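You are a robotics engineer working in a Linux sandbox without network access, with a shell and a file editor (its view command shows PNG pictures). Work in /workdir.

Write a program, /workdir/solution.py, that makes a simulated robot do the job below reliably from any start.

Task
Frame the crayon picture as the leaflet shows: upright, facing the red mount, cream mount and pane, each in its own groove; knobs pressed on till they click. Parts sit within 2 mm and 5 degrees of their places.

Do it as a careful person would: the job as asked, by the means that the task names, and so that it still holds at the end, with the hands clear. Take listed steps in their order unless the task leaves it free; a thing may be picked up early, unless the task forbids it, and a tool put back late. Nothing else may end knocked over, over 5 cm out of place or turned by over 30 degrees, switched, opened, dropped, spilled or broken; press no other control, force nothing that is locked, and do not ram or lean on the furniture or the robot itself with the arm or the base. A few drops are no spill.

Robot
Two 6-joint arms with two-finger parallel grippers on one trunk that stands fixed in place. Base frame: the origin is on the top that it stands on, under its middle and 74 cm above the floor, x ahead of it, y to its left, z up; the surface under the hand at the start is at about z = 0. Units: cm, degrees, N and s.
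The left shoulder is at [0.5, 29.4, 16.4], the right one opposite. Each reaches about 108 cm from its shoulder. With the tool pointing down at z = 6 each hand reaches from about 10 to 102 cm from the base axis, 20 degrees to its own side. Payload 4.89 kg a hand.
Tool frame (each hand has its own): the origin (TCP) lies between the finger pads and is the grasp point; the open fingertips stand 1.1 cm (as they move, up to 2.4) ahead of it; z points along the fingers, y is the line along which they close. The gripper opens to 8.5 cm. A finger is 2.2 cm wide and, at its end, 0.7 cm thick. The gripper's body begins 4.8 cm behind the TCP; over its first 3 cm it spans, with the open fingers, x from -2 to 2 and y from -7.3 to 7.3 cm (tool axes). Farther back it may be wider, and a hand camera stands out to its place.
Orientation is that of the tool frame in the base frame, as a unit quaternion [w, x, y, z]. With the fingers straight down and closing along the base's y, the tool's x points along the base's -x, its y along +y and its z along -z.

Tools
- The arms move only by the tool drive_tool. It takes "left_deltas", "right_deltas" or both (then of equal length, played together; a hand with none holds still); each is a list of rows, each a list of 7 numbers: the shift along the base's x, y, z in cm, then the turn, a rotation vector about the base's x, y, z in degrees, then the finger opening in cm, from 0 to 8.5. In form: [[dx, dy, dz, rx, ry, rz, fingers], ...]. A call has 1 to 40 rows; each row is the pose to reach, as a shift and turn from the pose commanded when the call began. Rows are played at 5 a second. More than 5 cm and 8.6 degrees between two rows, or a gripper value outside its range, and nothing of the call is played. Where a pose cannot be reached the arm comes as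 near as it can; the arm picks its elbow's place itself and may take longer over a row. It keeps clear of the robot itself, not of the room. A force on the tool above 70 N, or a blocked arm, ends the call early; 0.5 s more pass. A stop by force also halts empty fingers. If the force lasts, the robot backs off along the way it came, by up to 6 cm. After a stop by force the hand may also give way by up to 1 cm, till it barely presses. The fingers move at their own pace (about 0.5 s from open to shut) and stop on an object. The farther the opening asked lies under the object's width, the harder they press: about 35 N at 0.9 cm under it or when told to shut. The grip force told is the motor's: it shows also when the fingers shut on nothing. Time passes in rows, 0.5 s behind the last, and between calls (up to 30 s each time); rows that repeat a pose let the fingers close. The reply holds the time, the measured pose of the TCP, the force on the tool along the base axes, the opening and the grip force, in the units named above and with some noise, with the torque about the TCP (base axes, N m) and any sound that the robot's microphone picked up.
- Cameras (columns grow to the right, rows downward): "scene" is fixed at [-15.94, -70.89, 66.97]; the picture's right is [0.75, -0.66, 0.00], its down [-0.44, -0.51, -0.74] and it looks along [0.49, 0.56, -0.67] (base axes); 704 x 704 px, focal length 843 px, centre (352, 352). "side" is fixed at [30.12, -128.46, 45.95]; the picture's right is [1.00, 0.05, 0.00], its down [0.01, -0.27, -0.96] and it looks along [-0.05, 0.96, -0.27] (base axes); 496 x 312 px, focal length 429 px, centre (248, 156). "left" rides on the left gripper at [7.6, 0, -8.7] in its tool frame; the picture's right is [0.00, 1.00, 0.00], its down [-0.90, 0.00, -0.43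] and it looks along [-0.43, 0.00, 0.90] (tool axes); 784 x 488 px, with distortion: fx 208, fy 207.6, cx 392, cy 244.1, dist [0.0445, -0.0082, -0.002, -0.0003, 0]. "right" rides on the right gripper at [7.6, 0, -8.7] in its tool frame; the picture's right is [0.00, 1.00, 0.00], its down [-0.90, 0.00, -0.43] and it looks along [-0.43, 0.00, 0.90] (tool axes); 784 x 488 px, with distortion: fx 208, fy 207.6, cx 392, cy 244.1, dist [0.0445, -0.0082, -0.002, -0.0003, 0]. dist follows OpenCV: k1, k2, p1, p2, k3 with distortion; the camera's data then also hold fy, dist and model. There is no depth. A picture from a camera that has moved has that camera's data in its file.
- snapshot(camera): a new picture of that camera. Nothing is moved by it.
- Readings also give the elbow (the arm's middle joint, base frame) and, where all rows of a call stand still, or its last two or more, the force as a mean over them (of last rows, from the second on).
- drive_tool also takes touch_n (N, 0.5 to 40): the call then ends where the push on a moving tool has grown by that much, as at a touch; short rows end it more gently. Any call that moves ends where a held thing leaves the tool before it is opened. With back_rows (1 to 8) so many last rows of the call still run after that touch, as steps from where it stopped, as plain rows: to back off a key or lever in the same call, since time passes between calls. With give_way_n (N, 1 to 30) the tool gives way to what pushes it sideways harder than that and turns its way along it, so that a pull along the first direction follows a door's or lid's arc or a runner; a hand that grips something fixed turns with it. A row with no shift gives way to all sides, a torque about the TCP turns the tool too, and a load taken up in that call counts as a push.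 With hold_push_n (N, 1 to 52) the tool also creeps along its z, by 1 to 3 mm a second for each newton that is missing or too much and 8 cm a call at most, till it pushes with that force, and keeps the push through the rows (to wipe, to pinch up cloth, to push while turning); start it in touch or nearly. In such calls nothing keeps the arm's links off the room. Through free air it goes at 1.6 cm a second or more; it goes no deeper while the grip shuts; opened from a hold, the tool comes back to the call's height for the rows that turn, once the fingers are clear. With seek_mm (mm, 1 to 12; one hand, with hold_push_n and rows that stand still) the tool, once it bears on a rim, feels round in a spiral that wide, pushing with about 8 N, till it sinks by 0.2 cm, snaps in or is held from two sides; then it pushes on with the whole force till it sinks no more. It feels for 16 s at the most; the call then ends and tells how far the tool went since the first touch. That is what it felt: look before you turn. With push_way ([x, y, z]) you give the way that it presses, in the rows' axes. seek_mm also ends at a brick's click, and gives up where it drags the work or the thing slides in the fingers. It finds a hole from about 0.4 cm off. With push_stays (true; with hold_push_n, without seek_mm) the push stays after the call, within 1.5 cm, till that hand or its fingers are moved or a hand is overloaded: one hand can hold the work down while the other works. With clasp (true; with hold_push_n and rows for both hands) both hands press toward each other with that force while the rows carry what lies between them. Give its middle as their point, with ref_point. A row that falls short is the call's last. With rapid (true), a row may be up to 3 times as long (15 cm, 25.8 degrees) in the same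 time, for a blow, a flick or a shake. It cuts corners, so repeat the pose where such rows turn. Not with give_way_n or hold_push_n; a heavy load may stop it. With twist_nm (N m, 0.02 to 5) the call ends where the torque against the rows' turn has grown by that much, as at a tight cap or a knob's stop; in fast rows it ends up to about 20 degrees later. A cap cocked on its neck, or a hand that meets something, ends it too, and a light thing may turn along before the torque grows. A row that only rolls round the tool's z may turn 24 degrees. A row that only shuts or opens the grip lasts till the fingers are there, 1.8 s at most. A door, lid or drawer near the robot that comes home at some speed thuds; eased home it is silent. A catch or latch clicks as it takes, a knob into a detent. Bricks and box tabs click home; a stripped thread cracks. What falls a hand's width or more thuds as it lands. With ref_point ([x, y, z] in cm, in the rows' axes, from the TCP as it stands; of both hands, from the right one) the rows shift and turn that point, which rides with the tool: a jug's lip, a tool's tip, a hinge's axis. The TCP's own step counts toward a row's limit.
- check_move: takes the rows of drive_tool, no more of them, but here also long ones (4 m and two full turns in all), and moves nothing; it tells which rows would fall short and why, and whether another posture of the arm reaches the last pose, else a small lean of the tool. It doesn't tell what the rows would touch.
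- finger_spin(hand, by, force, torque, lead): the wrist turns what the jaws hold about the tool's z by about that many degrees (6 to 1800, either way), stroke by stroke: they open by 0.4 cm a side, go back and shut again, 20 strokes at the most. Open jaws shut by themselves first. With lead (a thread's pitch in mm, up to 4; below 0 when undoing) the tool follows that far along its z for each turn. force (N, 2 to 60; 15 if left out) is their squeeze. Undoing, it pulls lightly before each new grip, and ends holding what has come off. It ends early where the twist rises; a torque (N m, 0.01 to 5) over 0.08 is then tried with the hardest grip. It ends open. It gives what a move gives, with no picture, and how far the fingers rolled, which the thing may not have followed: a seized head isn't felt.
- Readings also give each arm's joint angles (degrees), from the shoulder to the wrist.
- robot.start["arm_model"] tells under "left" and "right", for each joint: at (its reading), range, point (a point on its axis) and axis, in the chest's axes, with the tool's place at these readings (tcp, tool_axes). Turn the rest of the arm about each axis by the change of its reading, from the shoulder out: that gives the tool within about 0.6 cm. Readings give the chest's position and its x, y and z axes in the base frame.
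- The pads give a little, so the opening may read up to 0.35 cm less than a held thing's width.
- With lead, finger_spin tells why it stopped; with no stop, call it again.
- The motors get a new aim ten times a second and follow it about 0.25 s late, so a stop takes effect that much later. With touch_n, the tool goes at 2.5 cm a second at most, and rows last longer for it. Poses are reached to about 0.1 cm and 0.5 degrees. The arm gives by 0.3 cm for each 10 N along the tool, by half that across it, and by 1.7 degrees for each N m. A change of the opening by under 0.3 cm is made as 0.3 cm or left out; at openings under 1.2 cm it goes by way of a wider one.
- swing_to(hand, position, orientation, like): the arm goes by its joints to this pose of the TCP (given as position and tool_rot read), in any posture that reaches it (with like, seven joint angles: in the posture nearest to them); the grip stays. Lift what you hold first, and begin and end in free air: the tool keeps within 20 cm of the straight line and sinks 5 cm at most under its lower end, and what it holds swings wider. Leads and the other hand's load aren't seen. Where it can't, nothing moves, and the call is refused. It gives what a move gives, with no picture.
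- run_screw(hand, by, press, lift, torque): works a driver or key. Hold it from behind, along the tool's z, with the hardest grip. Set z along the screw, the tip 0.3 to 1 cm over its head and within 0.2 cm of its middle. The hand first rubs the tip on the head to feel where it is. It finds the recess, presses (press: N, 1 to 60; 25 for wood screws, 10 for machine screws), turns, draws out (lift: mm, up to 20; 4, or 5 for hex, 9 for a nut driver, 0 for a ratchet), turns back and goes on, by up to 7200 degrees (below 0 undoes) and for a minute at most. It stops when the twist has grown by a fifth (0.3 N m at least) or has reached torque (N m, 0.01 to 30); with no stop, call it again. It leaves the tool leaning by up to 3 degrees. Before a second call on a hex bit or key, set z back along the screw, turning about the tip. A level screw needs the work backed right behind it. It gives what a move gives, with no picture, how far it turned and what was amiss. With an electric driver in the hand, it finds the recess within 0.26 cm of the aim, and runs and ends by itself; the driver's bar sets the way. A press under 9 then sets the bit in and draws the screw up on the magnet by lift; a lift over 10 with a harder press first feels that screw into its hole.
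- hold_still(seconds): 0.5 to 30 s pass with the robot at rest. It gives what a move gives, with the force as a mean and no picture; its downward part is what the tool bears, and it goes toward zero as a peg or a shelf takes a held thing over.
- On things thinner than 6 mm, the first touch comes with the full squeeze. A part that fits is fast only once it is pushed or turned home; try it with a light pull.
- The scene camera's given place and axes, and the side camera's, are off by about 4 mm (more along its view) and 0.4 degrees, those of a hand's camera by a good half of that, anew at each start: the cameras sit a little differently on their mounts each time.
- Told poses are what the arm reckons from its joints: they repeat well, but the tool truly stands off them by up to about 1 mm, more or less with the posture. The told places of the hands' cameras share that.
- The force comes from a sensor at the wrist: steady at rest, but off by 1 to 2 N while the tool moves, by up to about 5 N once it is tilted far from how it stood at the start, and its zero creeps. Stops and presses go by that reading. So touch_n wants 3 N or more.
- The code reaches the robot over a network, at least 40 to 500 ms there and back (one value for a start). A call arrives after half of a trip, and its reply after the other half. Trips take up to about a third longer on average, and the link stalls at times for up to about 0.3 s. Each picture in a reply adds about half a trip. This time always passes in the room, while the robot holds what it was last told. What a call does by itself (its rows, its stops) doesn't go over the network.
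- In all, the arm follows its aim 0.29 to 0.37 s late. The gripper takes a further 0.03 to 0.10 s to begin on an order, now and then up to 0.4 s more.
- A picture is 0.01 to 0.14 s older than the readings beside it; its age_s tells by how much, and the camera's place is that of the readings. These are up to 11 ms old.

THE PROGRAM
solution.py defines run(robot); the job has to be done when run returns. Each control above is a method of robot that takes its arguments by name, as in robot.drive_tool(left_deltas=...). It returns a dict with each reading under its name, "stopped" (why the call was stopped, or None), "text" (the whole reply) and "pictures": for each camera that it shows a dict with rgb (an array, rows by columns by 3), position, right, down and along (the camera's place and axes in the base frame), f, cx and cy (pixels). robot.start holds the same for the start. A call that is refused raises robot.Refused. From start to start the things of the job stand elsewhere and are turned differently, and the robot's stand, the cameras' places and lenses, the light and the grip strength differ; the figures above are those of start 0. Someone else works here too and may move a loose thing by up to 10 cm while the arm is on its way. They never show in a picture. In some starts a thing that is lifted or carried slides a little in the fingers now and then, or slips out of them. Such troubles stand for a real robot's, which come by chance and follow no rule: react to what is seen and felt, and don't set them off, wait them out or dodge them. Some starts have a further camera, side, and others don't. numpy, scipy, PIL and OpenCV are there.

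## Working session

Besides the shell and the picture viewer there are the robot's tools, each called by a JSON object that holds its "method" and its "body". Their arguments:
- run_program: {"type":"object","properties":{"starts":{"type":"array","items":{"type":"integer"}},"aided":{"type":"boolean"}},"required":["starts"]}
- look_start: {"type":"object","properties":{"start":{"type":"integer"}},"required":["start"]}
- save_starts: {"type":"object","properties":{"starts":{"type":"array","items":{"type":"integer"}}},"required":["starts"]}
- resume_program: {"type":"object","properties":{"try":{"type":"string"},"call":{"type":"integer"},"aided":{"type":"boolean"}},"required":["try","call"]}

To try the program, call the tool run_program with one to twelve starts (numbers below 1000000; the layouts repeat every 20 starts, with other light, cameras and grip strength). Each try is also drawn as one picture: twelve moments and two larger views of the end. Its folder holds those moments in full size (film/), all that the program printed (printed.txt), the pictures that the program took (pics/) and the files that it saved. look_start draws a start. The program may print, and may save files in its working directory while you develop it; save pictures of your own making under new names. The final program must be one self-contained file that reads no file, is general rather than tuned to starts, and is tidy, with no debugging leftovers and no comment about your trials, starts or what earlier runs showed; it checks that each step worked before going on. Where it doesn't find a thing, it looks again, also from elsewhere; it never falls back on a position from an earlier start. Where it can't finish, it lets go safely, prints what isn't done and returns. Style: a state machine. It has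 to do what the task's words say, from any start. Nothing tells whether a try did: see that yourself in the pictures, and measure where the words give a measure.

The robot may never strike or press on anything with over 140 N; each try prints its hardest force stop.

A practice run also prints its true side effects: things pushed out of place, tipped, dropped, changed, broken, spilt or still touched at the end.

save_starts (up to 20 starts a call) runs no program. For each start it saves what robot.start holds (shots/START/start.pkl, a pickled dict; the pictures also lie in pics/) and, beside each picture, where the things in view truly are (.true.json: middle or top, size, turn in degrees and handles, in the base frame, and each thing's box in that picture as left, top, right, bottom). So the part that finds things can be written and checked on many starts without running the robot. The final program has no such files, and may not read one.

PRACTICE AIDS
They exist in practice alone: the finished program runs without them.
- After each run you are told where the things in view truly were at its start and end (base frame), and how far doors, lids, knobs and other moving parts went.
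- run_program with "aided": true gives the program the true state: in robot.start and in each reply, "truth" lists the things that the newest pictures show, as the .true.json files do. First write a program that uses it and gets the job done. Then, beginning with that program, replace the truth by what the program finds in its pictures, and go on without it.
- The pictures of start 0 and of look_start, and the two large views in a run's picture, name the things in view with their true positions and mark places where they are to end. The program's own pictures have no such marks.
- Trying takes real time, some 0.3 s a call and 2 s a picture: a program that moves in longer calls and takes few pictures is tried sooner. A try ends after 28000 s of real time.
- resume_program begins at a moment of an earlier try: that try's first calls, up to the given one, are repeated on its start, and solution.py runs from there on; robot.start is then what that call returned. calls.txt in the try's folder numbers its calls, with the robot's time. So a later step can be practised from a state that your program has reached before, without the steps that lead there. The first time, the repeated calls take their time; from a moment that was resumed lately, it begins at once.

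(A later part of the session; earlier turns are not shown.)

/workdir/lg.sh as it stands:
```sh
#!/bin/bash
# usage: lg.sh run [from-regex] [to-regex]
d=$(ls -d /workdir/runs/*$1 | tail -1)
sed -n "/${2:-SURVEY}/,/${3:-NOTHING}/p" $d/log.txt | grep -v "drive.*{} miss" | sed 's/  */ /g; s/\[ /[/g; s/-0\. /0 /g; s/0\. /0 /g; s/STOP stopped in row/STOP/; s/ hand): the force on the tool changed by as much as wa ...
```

{"method": "run_program", "body": {"starts": [500,501,502,503,504,505,506,507,508,509,510,511]}}

```text
start 500: the program ran to its end; ended at 1748 s after 660 calls; force stops 0; side effects: none; picture: runs/049_start500/film.png
truly, at the start (base frame, cm): slate frame foot middle [29.9, -5.3, 1.3], turned -180.0 degrees; grooved frame post middle [35.1, -35.0, 8.8], turned -84.0 degrees; grooved frame post middle [35.9, -42.5, 8.8], turned -84.0 degrees; frame top rail middle [28.3, -28.7, 3.3], turned 6.0 degrees; mounted crayon picture middle [23.2, 19.8, 6.7], turned -98.0 degrees; red window mount middle [35.6, 18.1, 6.6], turned -98.0 degrees; cream window mount middle [17.1, 20.6, 6.6], turned -98.0 degrees; acrylic pane middle [29.4, 19.0, 6.6], turned -98.0 degrees; brass frame knob middle [23.1, -36.3, 2.7], turned -84.0 degrees; brass frame knob middle [23.9, -43.8, 2.7], turned -84.0 degrees; picture frame leaflet middle [57.1, -6.3, 13.3], turned -89.0 degrees
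truly, at the end (base frame, cm): slate frame foot middle [29.9, -5.3, 1.3], turned -180.0 degrees; grooved frame post middle [38.9, -5.2, 9.4], turned -179.0 degrees; grooved frame post middle [20.9, -5.3, 9.4], turned 0.0 degrees; frame top rail middle [29.9, -5.2, 15.7], turned 0.0 degrees; mounted crayon picture middle [29.9, -6.3, 8.7], turned -180.0 degrees; red window mount middle [29.9, -5.6, 8.7], turned -180.0 degrees; cream window mount middle [29.9, -4.9, 8.7], turned -180.0 degrees; acrylic pane middle [29.9, -4.3, 8.7], turned -180.0 degrees; brass frame knob middle [23.1, -36.3, 2.7], turned -84.0 degrees; brass frame knob middle [33.7, -17.7, 1.1], turned -179.0 degrees; frame parts board middle [29.2, -36.7, 1.6], turned -84.0 degrees; picture frame leaflet middle [57.1, -6.3, 13.3], turned -89.0 degrees
carry: the right arm did not arrive (stopped in row 10 (right hand): the held thing left the tool; the commanded pose is now the measured one)
align: the knob is not where it was
approach: the knob is not where it was
grasp: the knob has slipped from the fingers
unload: the knob has slipped from the fingers
Not done: the knob has slipped from the fingers; the knob is not put in; the knob is not put in
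mounted 7 clicks 0

start 501: the program ran to its end; ended at 748 s after 340 calls; force stops 0; side effects: none; picture: runs/049_start501/film.png
truly, at the start (base frame, cm): slate frame foot middle [31.3, 2.1, 1.3], turned -24.0 degrees; grooved frame post middle [40.8, -33.3, 8.8], turned -95.0 degrees; grooved frame post middle [40.2, -40.8, 8.8], turned -95.0 degrees; frame top rail middle [35.4, -25.9, 3.3], turned -5.0 degrees; mounted crayon picture middle [30.1, 28.8, 6.7], turned -81.0 degrees; red window mount middle [42.4, 30.7, 6.6], turned -81.0 degrees; cream window mount middle [24.0, 27.8, 6.6], turned -81.0 degrees; acrylic pane middle [36.2, 29.7, 6.6], turned -81.0 degrees; brass frame knob middle [28.9, -32.3, 2.7], turned -95.0 degrees; brass frame knob middle [28.2, -39.8, 2.7], turned -95.0 degrees; picture frame leaflet middle [62.6, 1.7, 13.3], turned -91.0 degrees; frame parts board middle [34.8, -33.8, 1.6], turned -95.0 degrees; sheet board middle [34.1, 29.4, 0.9], turned -81.0 degrees
truly, at the end (base frame, cm): slate frame foot middle [31.3, 2.1, 1.3], turned -24.0 degrees; grooved frame post middle [39.6, -1.5, 9.4], turned 156.0 degrees; grooved frame post middle [23.0, 5.7, 9.4], turned -24.0 degrees; frame top rail middle [31.3, 2.1, 15.7], turned -23.0 degrees; mounted crayon picture middle [31.8, 3.0, 8.7], turned -23.0 degrees; red window mount middle [31.5, 2.4, 8.7], turned -24.0 degrees; cream window mount middle [31.2, 1.8, 8.7], turned -24.0 degrees; acrylic pane middle [30.9, 1.1, 8.7], turned -23.0 degrees; brass frame knob middle [22.8, 5.8, 17.3], turned -54.0 degrees; brass frame knob middle [39.9, -1.6, 17.3], turned -83.0 degrees; frame parts board middle [34.8, -33.8, 1.6], turned -95.0 degrees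; sheet board middle [34.1, 29.4, 0.9], turned -81.0 degrees
The picture is framed.
mounted 9 clicks 2

start 502: the program ran to its end; ended at 744 s after 312 calls; force stops 0; side effects: none; picture: runs/049_start502/film.png
truly, at the start (base frame, cm): slate frame foot middle [28.4, 11.1, 1.3], turned 99.0 degrees; grooved frame post middle [39.8, -20.0, 8.8], turned -93.0 degrees; grooved frame post middle [39.4, -27.4, 8.8], turned -93.0 degrees; frame top rail middle [34.1, -12.7, 3.3], turned -3.0 degrees; mounted crayon picture middle [28.6, 42.9, 6.7], turned -103.0 degrees; red window mount middle [40.7, 40.2, 6.6], turned -103.0 degrees; cream window mount middle [22.6, 44.3, 6.6], turned -103.0 degrees; acrylic pane middle [34.6, 41.6, 6.6], turned -103.0 degrees; brass frame knob middle [27.8, -19.4, 2.7], turned -93.0 degrees; brass frame knob middle [27.4, -26.9, 2.7], turned -93.0 degrees; picture frame leaflet middle [61.7, 6.4, 13.3], turned -90.0 degrees; sheet board middle [32.5, 42.0, 0.9], turned -103.0 degrees; frame parts board middle [33.7, -20.7, 1.6], turned -93.0 degrees
truly, at the end (base frame, cm): slate frame foot middle [28.4, 11.1, 1.3], turned 99.0 degrees; grooved frame post middle [26.9, 20.0, 9.4], turned -81.0 degrees; grooved frame post middle [29.9, 2.1, 9.4], turned 100.0 degrees; frame top rail middle [28.4, 11.0, 15.7], turned 99.0 degrees; mounted crayon picture middle [29.4, 11.3, 8.7], turned -81.0 degrees; red window mount middle [28.7, 11.2, 8.7], turned -81.0 degrees; cream window mount middle [28.0, 11.1, 8.7], turned -81.0 degrees; acrylic pane middle [27.4, 10.9, 8.7], turned -81.0 degrees; brass frame knob middle [26.9, 20.3, 17.3], turned -51.0 degrees; brass frame knob middle [29.9,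 1.8, 17.3], turned -81.0 degrees; sheet board middle [32.6, 42.1, 0.9], turned -103.0 degrees; frame parts board middle [33.7, -20.7, 1.6], turned -93.0 degrees; picture frame leaflet middle [61.7, 6.4, 13.3], turned -90.0 degrees
The picture is framed.
mounted 9 clicks 2

start 503: the program ran to its end; ended at 778 s after 327 calls; force stops 0; side effects: none; picture: runs/049_start503/film.png
truly, at the start (base frame, cm): slate frame foot middle [34.8, 0.0, 1.3], turned -92.0 degrees; grooved frame post middle [40.7, -37.6, 8.8], turned -82.0 degrees; grooved frame post middle [41.7, -45.0, 8.8], turned -82.0 degrees; frame top rail middle [33.8, -31.5, 3.3], turned 8.0 degrees; mounted crayon picture middle [28.4, 33.1, 6.7], turned -109.0 degrees; red window mount middle [40.2, 29.0, 6.6], turned -109.0 degrees; cream window mount middle [22.6, 35.1, 6.6], turned -109.0 degrees; acrylic pane middle [34.2, 31.0, 6.6], turned -109.0 degrees; brass frame knob middle [28.8, -39.2, 2.7], turned -82.0 degrees; brass frame knob middle [29.8, -46.6, 2.7], turned -82.0 degrees; picture frame leaflet middle [62.5, -2.5, 13.3], turned -90.0 degrees; frame parts board middle [34.9, -39.4, 1.6], turned -82.0 degrees; sheet board middle [32.3, 31.7, 0.9], turned -109.0 degrees
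truly, at the end (base frame, cm): slate frame foot middle [34.8, 0.0, 1.3], turned -92.0 degrees; grooved frame post middle [35.1, 9.0, 9.4], turned -92.0 degrees; grooved frame post middle [34.5, -9.0, 9.4], turned 88.0 degrees; frame top rail middle [34.8, 0.0, 15.7], turned 88.0 degrees; mounted crayon picture middle [35.8, 0.0, 8.7], turned -92.0 degrees; red window mount middle [35.1, 0.0, 8.7], turned -92.0 degrees; cream window mount middle [34.4, 0.0, 8.7], turned -92.0 degrees; acrylic pane middle [33.7, 0.1, 8.7], turned -92.0 degrees; brass frame knob middle [34.4, -9.3, 17.3], turned -63.0 degrees; brass frame knob middle [35.1, 9.3, 17.3], turned 59.0 degrees; frame parts board middle [34.9, -39.4, 1.6], turned -82.0 degrees; sheet board middle [32.2, 31.7, 0.9], turned -109.0 degrees
The picture is framed.
mounted 9 clicks 2

start 504: the program ran to its end; ended at 728 s after 330 calls; force stops 0; side effects: none; picture: runs/049_start504/film.png
truly, at the start (base frame, cm): slate frame foot middle [30.7, 11.5, 1.3], turned 87.0 degrees; grooved frame post middle [42.8, -28.5, 8.8], turned -81.0 degrees; grooved frame post middle [43.9, -35.9, 8.8], turned -81.0 degrees; frame top rail middle [35.8, -22.5, 3.3], turned 9.0 degrees; mounted crayon picture middle [29.1, 42.3, 6.7], turned -77.0 degrees; red window mount middle [41.3, 45.0, 6.6], turned -77.0 degrees; cream window mount middle [23.1, 41.0, 6.6], turned -77.0 degrees; acrylic pane middle [35.2, 43.7, 6.6], turned -77.0 degrees; brass frame knob middle [30.9, -30.3, 2.7], turned -81.0 degrees; brass frame knob middle [32.1, -37.8, 2.7], turned -81.0 degrees; picture frame leaflet middle [62.5, 7.4, 13.3], turned -92.0 degrees; sheet board middle [33.1, 43.2, 0.9], turned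 -77.0 degrees; frame parts board middle [37.0, -30.4, 1.6], turned -81.0 degrees
truly, at the end (base frame, cm): slate frame foot middle [30.7, 11.5, 1.3], turned 87.0 degrees; grooved frame post middle [31.2, 20.5, 9.4], turned -93.0 degrees; grooved frame post middle [30.2, 2.6, 9.4], turned 87.0 degrees; frame top rail middle [30.7, 11.6, 15.7], turned 87.0 degrees; mounted crayon picture middle [31.7, 11.5, 8.7], turned -93.0 degrees; red window mount middle [31.0, 11.6, 8.7], turned -93.0 degrees; cream window mount middle [30.3, 11.6, 8.7], turned -93.0 degrees; acrylic pane middle [29.6, 11.7, 8.7], turned -93.0 degrees; brass frame knob middle [31.2, 20.8, 17.3], turned -3.0 degrees; brass frame knob middle [30.2, 2.3, 17.3], turned -33.0 degrees; frame parts board middle [37.0, -30.4, 1.6], turned -81.0 degrees; sheet board middle [33.1, 43.2, 0.9], turned -77.0 degrees; picture frame leaflet middle [62.5, 7.4, 13.3], turned -92.0 degrees
The picture is framed.
mounted 9 clicks 2

start 505: the program ran to its end; ended at 697 s after 338 calls; force stops 0; side effects: none; picture: runs/049_start505/film.png
truly, at the start (base frame, cm): slate frame foot middle [27.4, -3.4, 1.3], turned -99.0 degrees; grooved frame post middle [40.4, -33.1, 8.8], turned -96.0 degrees; grooved frame post middle [39.6, -40.5, 8.8], turned -96.0 degrees; frame top rail middle [35.1, -25.5, 3.3], turned -6.0 degrees; mounted crayon picture middle [30.6, 33.8, 6.7], turned -98.0 degrees; red window mount middle [42.9, 32.1, 6.6], turned -98.0 degrees; cream window mount middle [24.5, 34.7, 6.6], turned -98.0 degrees; acrylic pane middle [36.7, 33.0, 6.6], turned -98.0 degrees; brass frame knob middle [28.4, -31.8, 2.7], turned -96.0 degrees; brass frame knob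 middle [27.6, -39.3, 2.7], turned -96.0 degrees; picture frame leaflet middle [62.5, -2.5, 13.3], turned -90.0 degrees; frame parts board middle [34.3, -33.4, 1.6], turned -96.0 degrees; sheet board middle [34.6, 33.3, 0.9], turned -98.0 degrees
truly, at the end (base frame, cm): slate frame foot middle [27.4, -3.4, 1.3], turned -99.0 degrees; grooved frame post middle [28.8, 5.5, 9.4], turned -99.0 degrees; grooved frame post middle [26.0, -12.3, 9.4], turned 81.0 degrees; frame top rail middle [27.4, -3.4, 15.7], turned 81.0 degrees; mounted crayon picture middle [28.4, -3.6, 8.7], turned -99.0 degrees; red window mount middle [27.7, -3.5, 8.7], turned -99.0 degrees; cream window mount middle [27.0, -3.3, 8.7], turned -99.0 degrees; acrylic pane middle [26.4, -3.3, 8.7], turned -99.0 degrees; brass frame knob middle [28.9, 5.7, 17.3], turned -69.0 degrees; brass frame knob middle [26.0, -12.6, 17.3], turned -99.0 degrees; sheet board middle [35.0, 33.2, 0.9], turned -98.0 degrees; frame parts board middle [34.3, -33.4, 1.6], turned -96.0 degrees
The picture is framed.
mounted 9 clicks 2

start 506: the program ran to its end; ended at 782 s after 330 calls; force stops 0; side effects: none; picture: runs/049_start506/film.png
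truly, at the start (base frame, cm): slate frame foot middle [39.2, 4.6, 1.3], turned -68.0 degrees; grooved frame post middle [43.7, -35.0, 8.8], turned -95.0 degrees; grooved frame post middle [43.1, -42.5, 8.8], turned -95.0 degrees; frame top rail middle [38.4, -27.5, 3.3], turned -5.0 degrees; mounted crayon picture middle [28.8, 38.2, 6.7], turned -74.0 degrees; red window mount middle [40.8, 41.7, 6.6], turned -74.0 degrees; cream window mount middle [22.9, 36.5, 6.6], turned -74.0 degrees; acrylic pane middle [34.8, 39.9, 6.6], turned -74.0 degrees; brass frame knob middle [31.8, -33.9, 2.7], turned -95.0 degrees; brass frame knob middle [31.1, -41.3, 2.7], turned -95.0 degrees; frame parts board middle [37.7, -35.4, 1.6], turned -95.0 degrees; picture frame leaflet middle [62.0, 1.5, 13.3], turned -90.0 degrees; sheet board middle [32.8, 39.3, 0.9], turned -74.0 degrees
truly, at the end (base frame, cm): slate frame foot middle [39.2, 4.6, 1.3], turned -68.0 degrees; grooved frame post middle [35.8, 13.0, 9.4], turned -68.0 degrees; grooved frame post middle [42.6, -3.8, 9.4], turned 112.0 degrees; frame top rail middle [39.2, 4.7, 15.7], turned 112.0 degrees; mounted crayon picture middle [40.2, 5.1, 8.7], turned -68.0 degrees; red window mount middle [39.5, 4.7, 8.7], turned -68.0 degrees; cream window mount middle [38.8, 4.5, 8.7], turned -68.0 degrees; acrylic pane middle [38.2, 4.2, 8.7], turned -68.0 degrees; brass frame knob middle [35.7, 13.2, 17.3], turned -8.0 degrees; brass frame knob middle [42.7, -4.0, 17.3], turned -61.0 degrees; frame parts board middle [37.7, -35.4, 1.6], turned -95.0 degrees; sheet board middle [32.8, 39.3, 0.9], turned -74.0 degrees
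The picture is framed.
mounted 9 clicks 2

start 507: the program ran to its end; ended at 716 s after 321 calls; force stops 0; side effects: none; picture: runs/049_start507/film.png
truly, at the start (base frame, cm): slate frame foot middle [35.4, 6.1, 1.3], turned -45.0 degrees; grooved frame post middle [40.4, -27.0, 8.8], turned -96.0 degrees; grooved frame post middle [39.7, -34.5, 8.8], turned -96.0 degrees; frame top rail middle [35.2, -19.5, 3.3], turned -6.0 degrees; mounted crayon picture middle [27.2, 39.3, 6.7], turned -80.0 degrees; red window mount middle [39.4, 41.6, 6.6], turned -80.0 degrees; cream window mount middle [21.2, 38.2, 6.6], turned -80.0 degrees; acrylic pane middle [33.3, 40.4, 6.6], turned -80.0 degrees; brass frame knob middle [28.5, -25.8, 2.7], turned -96.0 degrees; brass frame knob middle [27.7, -33.3, 2.7], turned -96.0 degrees; picture frame leaflet middle [60.8, 9.7, 13.3], turned -92.0 degrees; frame parts board middle [34.4, -27.4, 1.6], turned -96.0 degrees; sheet board middle [31.2, 40.0, 0.9], turned -80.0 degrees
truly, at the end (base frame, cm): slate frame foot middle [35.4, 6.1, 1.3], turned -45.0 degrees; grooved frame post middle [41.7, -0.3, 9.4], turned 134.0 degrees; grooved frame post middle [29.1, 12.5, 9.4], turned -45.0 degrees; frame top rail middle [35.4, 6.1, 15.7], turned 134.0 degrees; mounted crayon picture middle [36.1, 6.9, 8.7], turned -46.0 degrees; red window mount middle [35.6, 6.4, 8.7], turned -46.0 degrees; cream window mount middle [35.2, 5.8, 8.7], turned -46.0 degrees; acrylic pane middle [34.6, 5.4, 8.7], turned -46.0 degrees; brass frame knob middle [28.9, 12.8, 17.3], turned -76.0 degrees; brass frame knob middle [41.9, -0.5, 17.3], turned -76.0 degrees; frame parts board middle [34.4, -27.4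, 1.6], turned -96.0 degrees; picture frame leaflet middle [60.8, 9.7, 13.3], turned -92.0 degrees; sheet board middle [31.2, 40.0, 0.9], turned -80.0 degrees
The picture is framed.
mounted 9 clicks 2

start 508: the program ran to its end; ended at 883 s after 369 calls; force stops 0; side effects: none; picture: runs/049_start508/film.png
truly, at the start (base frame, cm): slate frame foot middle [31.2, 6.7, 1.3], turned 45.0 degrees; grooved frame post middle [34.5, -22.3, 8.8], turned -85.0 degrees; grooved frame post middle [35.2, -29.8, 8.8], turned -85.0 degrees; frame top rail middle [27.9, -16.0, 3.3], turned 5.0 degrees; mounted crayon picture middle [25.3, 38.3, 6.7], turned -95.0 degrees; red window mount middle [37.8, 37.3, 6.6], turned -95.0 degrees; cream window mount middle [19.2, 38.7, 6.6], turned -95.0 degrees; acrylic pane middle [31.5, 37.8, 6.6], turned -95.0 degrees; brass frame knob middle [22.6, -23.5, 2.7], turned -85.0 degrees; brass frame knob middle [23.3, -31.0, 2.7], turned -85.0 degrees; picture frame leaflet middle [57.5, -5.2, 13.3], turned -91.0 degrees; sheet board middle [29.4, 37.9, 0.9], turned -95.0 degrees; frame parts board middle [28.6, -23.9, 1.6], turned -85.0 degrees
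truly, at the end (base frame, cm): slate frame foot middle [31.2, 6.7, 1.3], turned 45.0 degrees; grooved frame post middle [37.7, 13.0, 9.4], turned -135.0 degrees; grooved frame post middle [24.9, 0.3, 9.4], turned 45.0 degrees; frame top rail middle [31.2, 6.7, 15.7], turned 45.0 degrees; mounted crayon picture middle [32.0, 6.0, 8.7], turned -136.0 degrees; red window mount middle [31.5, 6.4, 8.7], turned -136.0 degrees; cream window mount middle [31.0, 7.0, 8.7], turned -135.0 degrees; acrylic pane middle [30.5, 7.5, 8.7], turned -135.0 degrees; brass frame knob middle [37.9, 13.2, 17.3], turned -14.0 degrees; brass frame knob middle [24.6, 0.1, 17.3], turned -105.0 degrees; sheet board middle [29.4, 37.9, 0.9], turned -95.0 degrees; picture frame leaflet middle [57.5, -5.2, 13.3], turned -91.0 degrees; frame parts board middle [28.6, -23.9, 1.6], turned -85.0 degrees
insert: the picture did not go in
insert: the picture did not go in
The picture is framed.
mounted 9 clicks 2

start 509: the program ran to its end; ended at 740 s after 320 calls; force stops 0; side effects: none; picture: runs/049_start509/film.png
truly, at the start (base frame, cm): slate frame foot middle [32.3, -8.6, 1.3], turned -174.0 degrees; grooved frame post middle [41.6, -44.1, 8.8], turned -92.0 degrees; grooved frame post middle [41.4, -51.6, 8.8], turned -92.0 degrees; frame top rail middle [35.9, -36.9, 3.3], turned -2.0 degrees; mounted crayon picture middle [28.4, 18.7, 6.7], turned -98.0 degrees; red window mount middle [40.8, 17.0, 6.6], turned -98.0 degrees; cream window mount middle [22.4, 19.5, 6.6], turned -98.0 degrees; acrylic pane middle [34.6, 17.8, 6.6], turned -98.0 degrees; brass frame knob middle [29.6, -43.7, 2.7], turned -92.0 degrees; brass frame knob middle [29.4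, -51.2, 2.7], turned -92.0 degrees; picture frame leaflet middle [61.8, -4.9, 13.3], turned -88.0 degrees; sheet board middle [32.5, 18.1, 0.9], turned -98.0 degrees
truly, at the end (base frame, cm): slate frame foot middle [32.3, -8.6, 1.3], turned -174.0 degrees; grooved frame post middle [41.3, -7.6, 9.4], turned -174.0 degrees; grooved frame post middle [23.3, -9.6, 9.4], turned 6.0 degrees; frame top rail middle [32.3, -8.6, 15.7], turned 6.0 degrees; mounted crayon picture middle [32.4, -9.6, 8.7], turned -174.0 degrees; red window mount middle [32.3, -9.0, 8.7], turned -174.0 degrees; cream window mount middle [32.3, -8.3, 8.7], turned -174.0 degrees; acrylic pane middle [32.2, -7.6, 8.7], turned -174.0 degrees; brass frame knob middle [23.0, -9.6, 17.3], turned -54.0 degrees; brass frame knob middle [41.6, -7.6, 17.3], turned 6.0 degrees; frame parts board middle [35.6, -44.9, 1.6], turned -92.0 degrees; sheet board middle [32.5, 18.1, 0.9], turned -98.0 degrees
The picture is framed.
mounted 9 clicks 2

start 510: the program ran to its end; ended at 716 s after 328 calls; force stops 0; side effects: none; picture: runs/049_start510/film.png
truly, at the start (base frame, cm): slate frame foot middle [33.1, -2.3, 1.3], turned 146.0 degrees; grooved frame post middle [39.1, -31.8, 8.8], turned -90.0 degrees; grooved frame post middle [39.1, -39.3, 8.8], turned -90.0 degrees; frame top rail middle [33.2, -24.8, 3.3], turned 0.0 degrees; mounted crayon picture middle [29.7, 29.9, 6.7], turned -94.0 degrees; red window mount middle [42.1, 29.0, 6.6], turned -94.0 degrees; cream window mount middle [23.6, 30.3, 6.6], turned -94.0 degrees; acrylic pane middle [35.9, 29.5, 6.6], turned -94.0 degrees; brass frame knob middle [27.1, -31.7, 2.7], turned -90.0 degrees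; brass frame knob middle [27.1, -39.2, 2.7], turned -90.0 degrees; picture frame leaflet middle [61.7, -8.2, 13.3], turned -94.0 degrees; frame parts board middle [33.1, -32.8, 1.6], turned -90.0 degrees; sheet board middle [33.8, 29.6, 0.9], turned -94.0 degrees
truly, at the end (base frame, cm): slate frame foot middle [33.1, -2.3, 1.3], turned 146.0 degrees; grooved frame post middle [40.6, -7.3, 9.4], turned 146.0 degrees; grooved frame post middle [25.6, 2.8, 9.4], turned -34.0 degrees; frame top rail middle [33.1, -2.2, 15.7], turned -33.0 degrees; mounted crayon picture middle [33.7, -1.4, 8.7], turned -34.0 degrees; red window mount middle [33.3, -2.0, 8.7], turned -34.0 degrees; cream window mount middle [32.9, -2.6, 8.7], turned -34.0 degrees; acrylic pane middle [32.5, -3.2, 8.7], turned -34.0 degrees; brass frame knob middle [25.3, 2.9, 17.3], turned -64.0 degrees; brass frame knob middle [40.8, -7.4, 17.3], turned -94.0 degrees; sheet board middle [33.8, 29.6, 0.9], turned -94.0 degrees; frame parts board middle [33.1, -32.8, 1.6], turned -90.0 degrees; picture frame leaflet middle [61.7, -8.2, 13.3], turned -94.0 degrees
The picture is framed.
mounted 9 clicks 2

start 511: the program ran to its end; ended at 712 s after 335 calls; force stops 0; side effects: none; picture: runs/049_start511/film.png
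truly, at the start (base frame, cm): slate frame foot middle [32.1, -8.2, 1.3], turned -20.0 degrees; grooved frame post middle [40.0, -36.6, 8.8], turned -87.0 degrees; grooved frame post middle [40.4, -44.0, 8.8], turned -87.0 degrees; frame top rail middle [33.6, -29.9, 3.3], turned 3.0 degrees; mounted crayon picture middle [28.5, 30.8, 6.7], turned -76.0 degrees; red window mount middle [40.6, 33.8, 6.6], turned -76.0 degrees; cream window mount middle [22.6, 29.2, 6.6], turned -76.0 degrees; acrylic pane middle [34.5, 32.3, 6.6], turned -76.0 degrees; brass frame knob middle [28.0, -37.3, 2.7], turned -87.0 degrees; brass frame knob middle [28.4, -44.8, 2.7], turned -87.0 degrees; picture frame leaflet middle [61.6, -1.0, 13.3], turned -89.0 degrees; frame parts board middle [34.0, -37.9, 1.6], turned -87.0 degrees; sheet board middle [32.5, 31.8, 0.9], turned -76.0 degrees
truly, at the end (base frame, cm): slate frame foot middle [32.1, -8.2, 1.3], turned -20.0 degrees; grooved frame post middle [40.6, -11.3, 9.4], turned 160.0 degrees; grooved frame post middle [23.6, -5.1, 9.4], turned -21.0 degrees; frame top rail middle [32.1, -8.2, 15.7], turned -20.0 degrees; mounted crayon picture middle [32.5, -7.2, 8.7], turned -20.0 degrees; red window mount middle [32.3, -7.9, 8.7], turned -20.0 degrees; cream window mount middle [32.0, -8.5, 8.7], turned -20.0 degrees; acrylic pane middle [31.8, -9.2, 8.7], turned -20.0 degrees; brass frame knob middle [23.3, -5.0, 17.3], turned -80.0 degrees; brass frame knob middle [40.9, -11.4, 17.3], turned -80.0 degrees; frame parts board middle [34.0, -37.9, 1.6], turned -87.0 degrees; sheet board middle [32.4, 31.8, 0.9], turned -76.0 degrees
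The picture is framed.
mounted 9 clicks 2
```

```bash
cd /workdir; W=220 ./lg.sh 049_start500 "== APPROACH knob" | grep -v "fit#.*\(board\|leaflet\|foot\)" | grep -v "fit#.*knob \[[0-9]*, [0-9]*, [0-9]*" | cut -c1-210 | head -150
```

```text
 603.1 == APPROACH knob right call 270 cpu 69
 615.6 fit#487 knob [70] 0.63 moved [-0.03 0.02 0 0 0 0 ]
 619.9 drive right {'touch_n': 5} miss [0.02 0.02 -0.02 -0.38 -0.11 0.11] F [0.8 0.1 -0.4] open 4.60 
 624.1 == GRASP knob right call 279 cpu 70
 625.4 rest [0.4 1.1 -0.3]
 631.5 drive right {'touch_n': 15} rel [-15.58 -38.38 -12.65 0.2 0.23 -54.42] F [0.7 0.4 -1.6] open 2.16 
 632.8 rest [0.6 0.5 -1.9]
 634.6 drive right {'touch_n': 15} rel [-15.61 -38.38 -11.63 0.2 0.23 -54.42] F [0.6 0.1 -1.5] open 2.16 
 634.6 == CARRY knob right call 285 cpu 70
 637.8 drive right {} rel [13.12 -16.88 -3.17 -0.39 -0.18 2.86] F [0.3 0.7 0 ] open 0.00 STOP 10 (right hand): the held thing left the tool; the commanded pose is now th ['heard: thud']
 637.8 !! TROUBLE the right arm did not arrive (stopped in row 10 (right hand): the held thing left the tool; the commanded pose is now the measured one)
 637.8 == RECOVER knob right call 286 cpu 70
 639.4 drive right {} rel [13.12 -16.88 -3.17 -0.37 -0.09 2.73] F [0.1 0.5 -0.1] open 0.00 
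 643.9 drive right {'touch_n': 15} miss [-0.01 -0.01 -0.03 0 0 0 ] F [-0.2 0.1 -0.4] open 1.60 
 647.7 drive right {'touch_n': 15} miss [0.04 0.04 0.06 0 0 0 ] F [0.5 0.2 -0.5] open 1.60 
 647.7 == SEARCH knob right call 290 cpu 70
 717.3 FOUND knob [28.55 -25.21 2.66] z axis [0.03 0.02 -1. ] y axis [0 -1. -0.02] []
 717.3 == PLAN knob right call 316 cpu 93
 717.3 plan right knob grasp [0.98 0.56 -1.1 -75. 129.9 30 ] open 4.6 direct False
 717.3 == APPROACH knob right call 316 cpu 100
 731.4 fit#605 knob [82] 0.75 moved [0.01 -0.04 0.04 0 0 0 ]
 735.9 drive right {'touch_n': 5} miss [-0.05 -0.03 -0.05 0.02 -0.26 0.29] F [2. 1.2 -0.9] open 4.60 
 739.0 == GRASP knob right call 324 cpu 100
 740.3 rest [1.8 1.3 -0.6]
 746.4 drive right {'touch_n': 15} rel [11.87 -19.43 -10.95 -172.3 -45.33 -1.45] F [0.9 1.1 -1.1] open 2.20 
 747.7 rest [0.9 1.2 -0.9]
 749.5 drive right {'touch_n': 15} rel [11.87 -19.44 -9.99 -172.3 -45.33 -1.45] F [1.2 0.8 -1.5] open 2.20 
 749.5 == EXAMINE knob right call 330 cpu 101
 774.1 == CARRY knob right call 338 cpu 108
 774.1 == SET_DOWN knob right call 338 cpu 108
 801.3 drive right {'touch_n': 4} rel [9.68 -10.56 -15.09 -28.08 -102.14 -21.52] F [2.4 0.3 0.8] open 2.20 STOP 30 (right) touch
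 805.6 == SEARCH knob right call 344 cpu 109
 908.9 FOUND knob [35.23 -17.79 0.77] z axis [0.83 -0.55 0.07] y axis [-0.06 0.04 1. ] []
 908.9 == PLAN knob right call 376 cpu 141
 908.9 plan right knob grasp [0 1.95 1.98 -60 0 90 ] open 4.6 direct False
 908.9 == APPROACH knob right call 376 cpu 143
 924.3 fit#773 knob [100] 0.48 moved [0.01 -0.03 0.03 0 0 0 ]
 928.9 drive right {'touch_n': 5} miss [0.02 0.04 -0.01 -0.12 0.05 -0.03] F [1.5 0.9 -0.3] open 4.64 
 928.9 == GRASP knob right call 383 cpu 144
 930.7 rest [1.8 0.6 -0.6]
 936.7 drive right {'touch_n': 15} rel [8.25 -10.33 -13.78 52.57 84.17 90.44] F [1.2 0.9 -1.2] open 2.40 
 938.1 rest [1.2 0.7 -1.2]
 940.1 drive right {'touch_n': 15} rel [8.25 -10.32 -12.26 52.57 84.17 90.44] F [0.3 1.2 -1.3] open 2.40 
 940.1 == EXAMINE knob right call 389 cpu 144
 971.2 == CARRY knob right call 398 cpu 150
 971.2 == SET_DOWN knob right call 398 cpu 150
 990.1 drive right {'touch_n': 4} rel [7.11 -9.1 -15.27 43.6 -77.28 -100.41] F [2.6 0.2 1.2] open 2.40 STOP 29 (right) touch
 994.6 == SEARCH knob right call 403 cpu 150
1062.4 fit#864 knob [112, 113] 0.63 moved [0.08 0.06 -0.35 -1.92 0.95 0.02]
1062.4 fit#867 knob [112, 113] 0.55 moved [0.04 0.06 0.13 -5.93 -1.91 0.39]
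1062.4 fit#870 knob [112, 113] 0.59 moved [0 -0.09 0.15 2.72 0.96 0.07]
1062.4 fit#873 knob [112, 113] 0.60 moved [-0.02 -0.23 0.06 -0.62 2.69 0.01]
1062.4 fit#876 knob [112, 113] 0.55 moved [-0.01 -0.11 0.05 -10.13 1.11 0.16]
1062.4 fit#879 knob [112, 113] 0.54 moved [-0.03 -0.11 0.1 -3.32 -3.8 0.11]
1062.4 fit#882 knob [112, 113] 0.53 moved [0.03 -0.32 0.04 -4.2 -1. -0.02]
1062.4 fit#885 knob [112, 113] 0.55 moved [-0.2 -0.49 0.27 -0.32 -0.4 -0.01]
1062.4 fit#888 knob [112, 113] 0.52 moved [-0.04 -0.05 0.03 -1.69 0.97 -0.01]
1062.4 fit#891 knob [112, 113] 0.54 moved [-0.11 -0.35 0.07 -1.89 -2.98 0.01]
1062.4 fit#894 knob [112, 113] 0.62 moved [0.06 0.03 0.04 9.77 6.17 -0.56]
1062.4 fit#897 knob [112, 113] 0.57 moved [0.09 0 0.1 4.27 -6.03 -0.16]
1062.4 fit#900 knob [112, 113] 0.57 moved [0.13 -0.42 -0.14 3.22 -0.77 -0.03]
1062.4 fit#903 knob [112, 113] 0.54 moved [0.36 -0.33 -0.02 -2.92 2.9 -0.07]
1062.4 FOUND knob [35.17 -15.06 0.75] z axis [0.02 0.03 1. ] y axis [0 1. -0.03] []
1062.4 == PLAN knob right call 426 cpu 175
1062.4 plan right knob grasp [0 0 2.86 0 0 90 ] open 4.6 direct True
1062.4 == APPROACH knob right call 426 cpu 176
1073.4 fit#905 knob [114] 0.59 moved [-0.05 0.09 0.04 0 0 0 ]
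1077.8 drive right {'touch_n': 5} miss [0 0.09 0.05 -0.26 -0.05 -0.3 ] F [0.9 0.6 0.8] open 4.68 
1081.0 == GRASP knob right call 434 cpu 176
1082.3 rest [0.8 0.1 0 ]
1088.4 drive right {'touch_n': 15} rel [6.3 -8.6 -14.45 -2.51 0.12 59.45] F [0.9 -0.6 -0.6] open 2.36 
1089.8 rest [1. -0.3 -0.8]
1091.4 drive right {'touch_n': 15} rel [6.31 -8.6 -13.93 -2.39 0.09 59.62] F [0.8 -0.1 -1.4] open 2.36 
1091.4 == CARRY knob right call 440 cpu 176
1100.7 == ALIGN knob right call 443 cpu 177
1100.7 fit#912 knob [117, 118] 0.37 moved [0.33 0.01 -0.53 0 0 0 ]
1100.7 fit#915 knob [117, 118] 0.14 moved [-0.81 0 -0.27 0 0 0 ]
1100.7 !! TROUBLE the knob is not where it was
1100.7 == RECOVER knob right call 445 cpu 177
1103.5 drive right {} rel [-0.06 -0.04 3.83 -0.2 -0.11 -0.27] F [1.2 0.1 -1. ] open 2.36 
1105.9 drive right {'touch_n': 20} rel [-0.02 0.01 5.32 -0.2 -0.11 -0.27] F [1.1 0.5 -1.8] open 2.36 
1107.1 drive right {'touch_n': 15} rel [-0.03 0 5.32 -0.2 -0.11 -0.27] F [0.7 0.6 -1.4] open 2.36 
1107.1 == EXAMINE knob right call 448 cpu 177
1134.6 == CARRY knob right call 456 cpu 183
1134.6 == SET_DOWN knob right call 456 cpu 183
1154.7 drive right {'touch_n': 4} rel [8.75 -10.43 -16.13 -14.9 4.18 -30.44] F [0.9 -0.8 0.7] open 2.36 STOP 29 (right) touch
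1158.9 == SEARCH knob right call 461 cpu 184
1257.3 FOUND knob [35.8 -17.95 1.18] z axis [0.42 0.88 -0.23] y axis [0.11 0.2 0.97] []
1257.3 == PLAN knob right call 494 cpu 212
1257.3 plan right knob grasp [0 1.69 0.85 -90 0 -90 ] open 4.6 direct False
1257.3 == APPROACH knob right call 494 cpu 214
1269.5 fit#1089 knob [135] 0.60 moved [0.01 -0.05 -0.06 0 0 0 ]
1274.0 drive right {'touch_n': 5} miss [0.01 0.03 0.08 0.12 -0.07 -0.08] F [0.4 0.4 -0.1] open 4.56 
1276.8 == GRASP knob right call 502 cpu 215
1278.1 rest [0.6 0.5 -0.2]
1284.1 drive right {'touch_n': 15} rel [9.83 -10.28 -13.08 36.34 -121.54 -95.82] F [1.2 0.6 -0.7] open 2.20 
1285.4 rest [0.8 0.3 -0.8]
1287.4 drive right {'touch_n': 15} rel [9.82 -10.29 -11.66 36.34 -121.54 -95.82] F [1.1 0 -0.9] open 2.20 
1287.4 == EXAMINE knob right call 508 cpu 215
1311.5 == CARRY knob right call 515 cpu 219
1311.5 == SET_DOWN knob right call 515 cpu 219
1331.9 drive right {'touch_n': 4} rel [11.68 -5.63 -15.71 15.79 57.39 139.8 ] F [2.1 -0.9 2. ] open 2.20 STOP 30 (right) touch
1336.4 == SEARCH knob right call 520 cpu 220
1432.0 FOUND knob [43.3 -18.02 1.21] z axis [-0.08 0.09 0.99] y axis [0 1. -0.09] []
1432.0 == PLAN knob right call 551 cpu 247
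1432.0 plan right knob grasp [0 0 2.54 0 0 0 ] open 4.6 direct True
1432.0 == APPROACH knob right call 551 cpu 248
1442.5 fit#1254 knob [153] 0.00 moved [0.02 -0.02 0.01 0 0 0 ]
1442.5 !! TROUBLE the knob is not where it was
1442.5 == RECOVER knob right call 554 cpu 249
1445.8 drive right {'touch_n': 15} miss [-0.01 -0.02 0.01 0 0 0 ] F [1.2 0 -0.3] open 4.64 
1449.6 drive right {'touch_n': 15} miss [0.02 -0.01 0.02 0 0 0 ] F [0.4 -0.2 0.2] open 4.64 
1449.6 == SEARCH knob right call 556 cpu 249
1525.1 FOUND knob [36.92 -16.98 0.88] z axis [0.03 0 -1. ] y axis [0 -1. 0.] []
1525.1 == PLAN knob right call 582 cpu 272
1525.1 plan right knob grasp [0 1.13 -1.1 -150 0 90 ] open 4.6 direct False
1525.1 == APPROACH knob right call 582 cpu 278
1539.1 fit#1366 knob [164] 0.70 moved [0.05 -0.04 0 0 0 0 ]
1543.6 drive right {'touch_n': 5} miss [-0.07 0.02 0.01 0.1 -0.06 0.14] F [2. 0.1 0.4] open 4.64 
1543.6 == GRASP knob right call 588 cpu 278
1545.4 rest [2.4 0.3 0.3]
1551.4 drive right {'touch_n': 15} rel [8.93 -7.95 -12.67 -155.71 -88.67 -2.7 ] F [1.5 0.2 -0.5] open 2.20 
1552.7 rest [1.5 0.1 -0.3]
1554.5 drive right {'touch_n': 15} rel [8.91 -8. -11.66 -155.71 -88.67 -2.7 ] F [2.5 0.4 -0.7] open 2.20 
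1554.5 == EXAMINE knob right call 594 cpu 278
1577.8 == CARRY knob right call 601 cpu 284
1577.8 == SET_DOWN knob right call 601 cpu 284
1599.6 drive right {'touch_n': 4} rel [9.55 -10.62 -14.89 60.18 -104.89 -79.96] F [2.4 0.2 1.2] open 2.20 STOP 29 (right) touch
1604.1 == SEARCH knob right call 606 cpu 285
1679.1 FOUND knob [35.73 -18.25 1.12] z axis [-0.01 1. -0.08] y axis [0 0.08 1. ] []
1679.1 == PLAN knob right call 631 cpu 308
1679.1 plan right knob grasp [0 1.69 0.85 -90 0 -90 ] open 4.6 direct False
1679.1 == APPROACH knob right call 631 cpu 311
1689.8 fit#1492 knob [179] 0.60 moved [-0.02 -0.04 0.04 0 0 0 ]
1694.3 drive right {'touch_n': 5} miss [0.04 0.04 -0.03 -0.05 0.24 0.04] F [0.8 1. -0.5] open 4.64 
1697.1 == GRASP knob right call 639 cpu 311
1698.4 rest [1.6 0.1 -0.2]
1704.1 drive right {'touch_n': 15} rel [10.22 -10.1 -13.3 54.54 -95.25 -87.46] F [0.8 0 -0.4] open 0.00 STOP 7 (right hand): the held thing left the tool; the commanded pose is now the 
1705.4 rest [1.1 0 -0.4]
1705.4 !! TROUBLE the knob has slipped from the fingers
1705.4 == UNLOAD knob right call 644 cpu 311
1707.4 drive right {'touch_n': 15} rel [10.21 -10.15 -11.83 54.54 -95.25 -87.46] F [1.1 0.7 -0.7] open 0.00 
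1709.4 drive right {'touch_n': 4} rel [10.24 -10.04 -13.36 54.54 -95.25 -87.46] F [1.1 0.3 0.9] open 0.00 STOP 6 (right) touch
1711.4 !! TROUBLE the knob has slipped from the fingers
1711.4 == INSPECT knob right call 647 cpu 311
1714.2 drive right {'touch_n': 15} miss [0.02 -0.11 0.01 0 0 0 ] F [1.4 0.2 -0.2] open 3.80 
1718.0 drive right {'touch_n': 15} miss [0 0.08 0.04 0 0 0 ] F [0.7 0.5 -0.7] open 3.80 
1740.5 fit#1498 post [181, 182, 183] 0.63 moved [-0.02 0.01 -0.01 0.19 0 0.35]
1740.5 misfit post [0.02 0.04 0.01 0.22 0.02 0.35]
1740.5 fit#1500 post [181, 182, 183] 0.56 moved [0 0.03 -0.01 -0.1 0.06 0.24]
```

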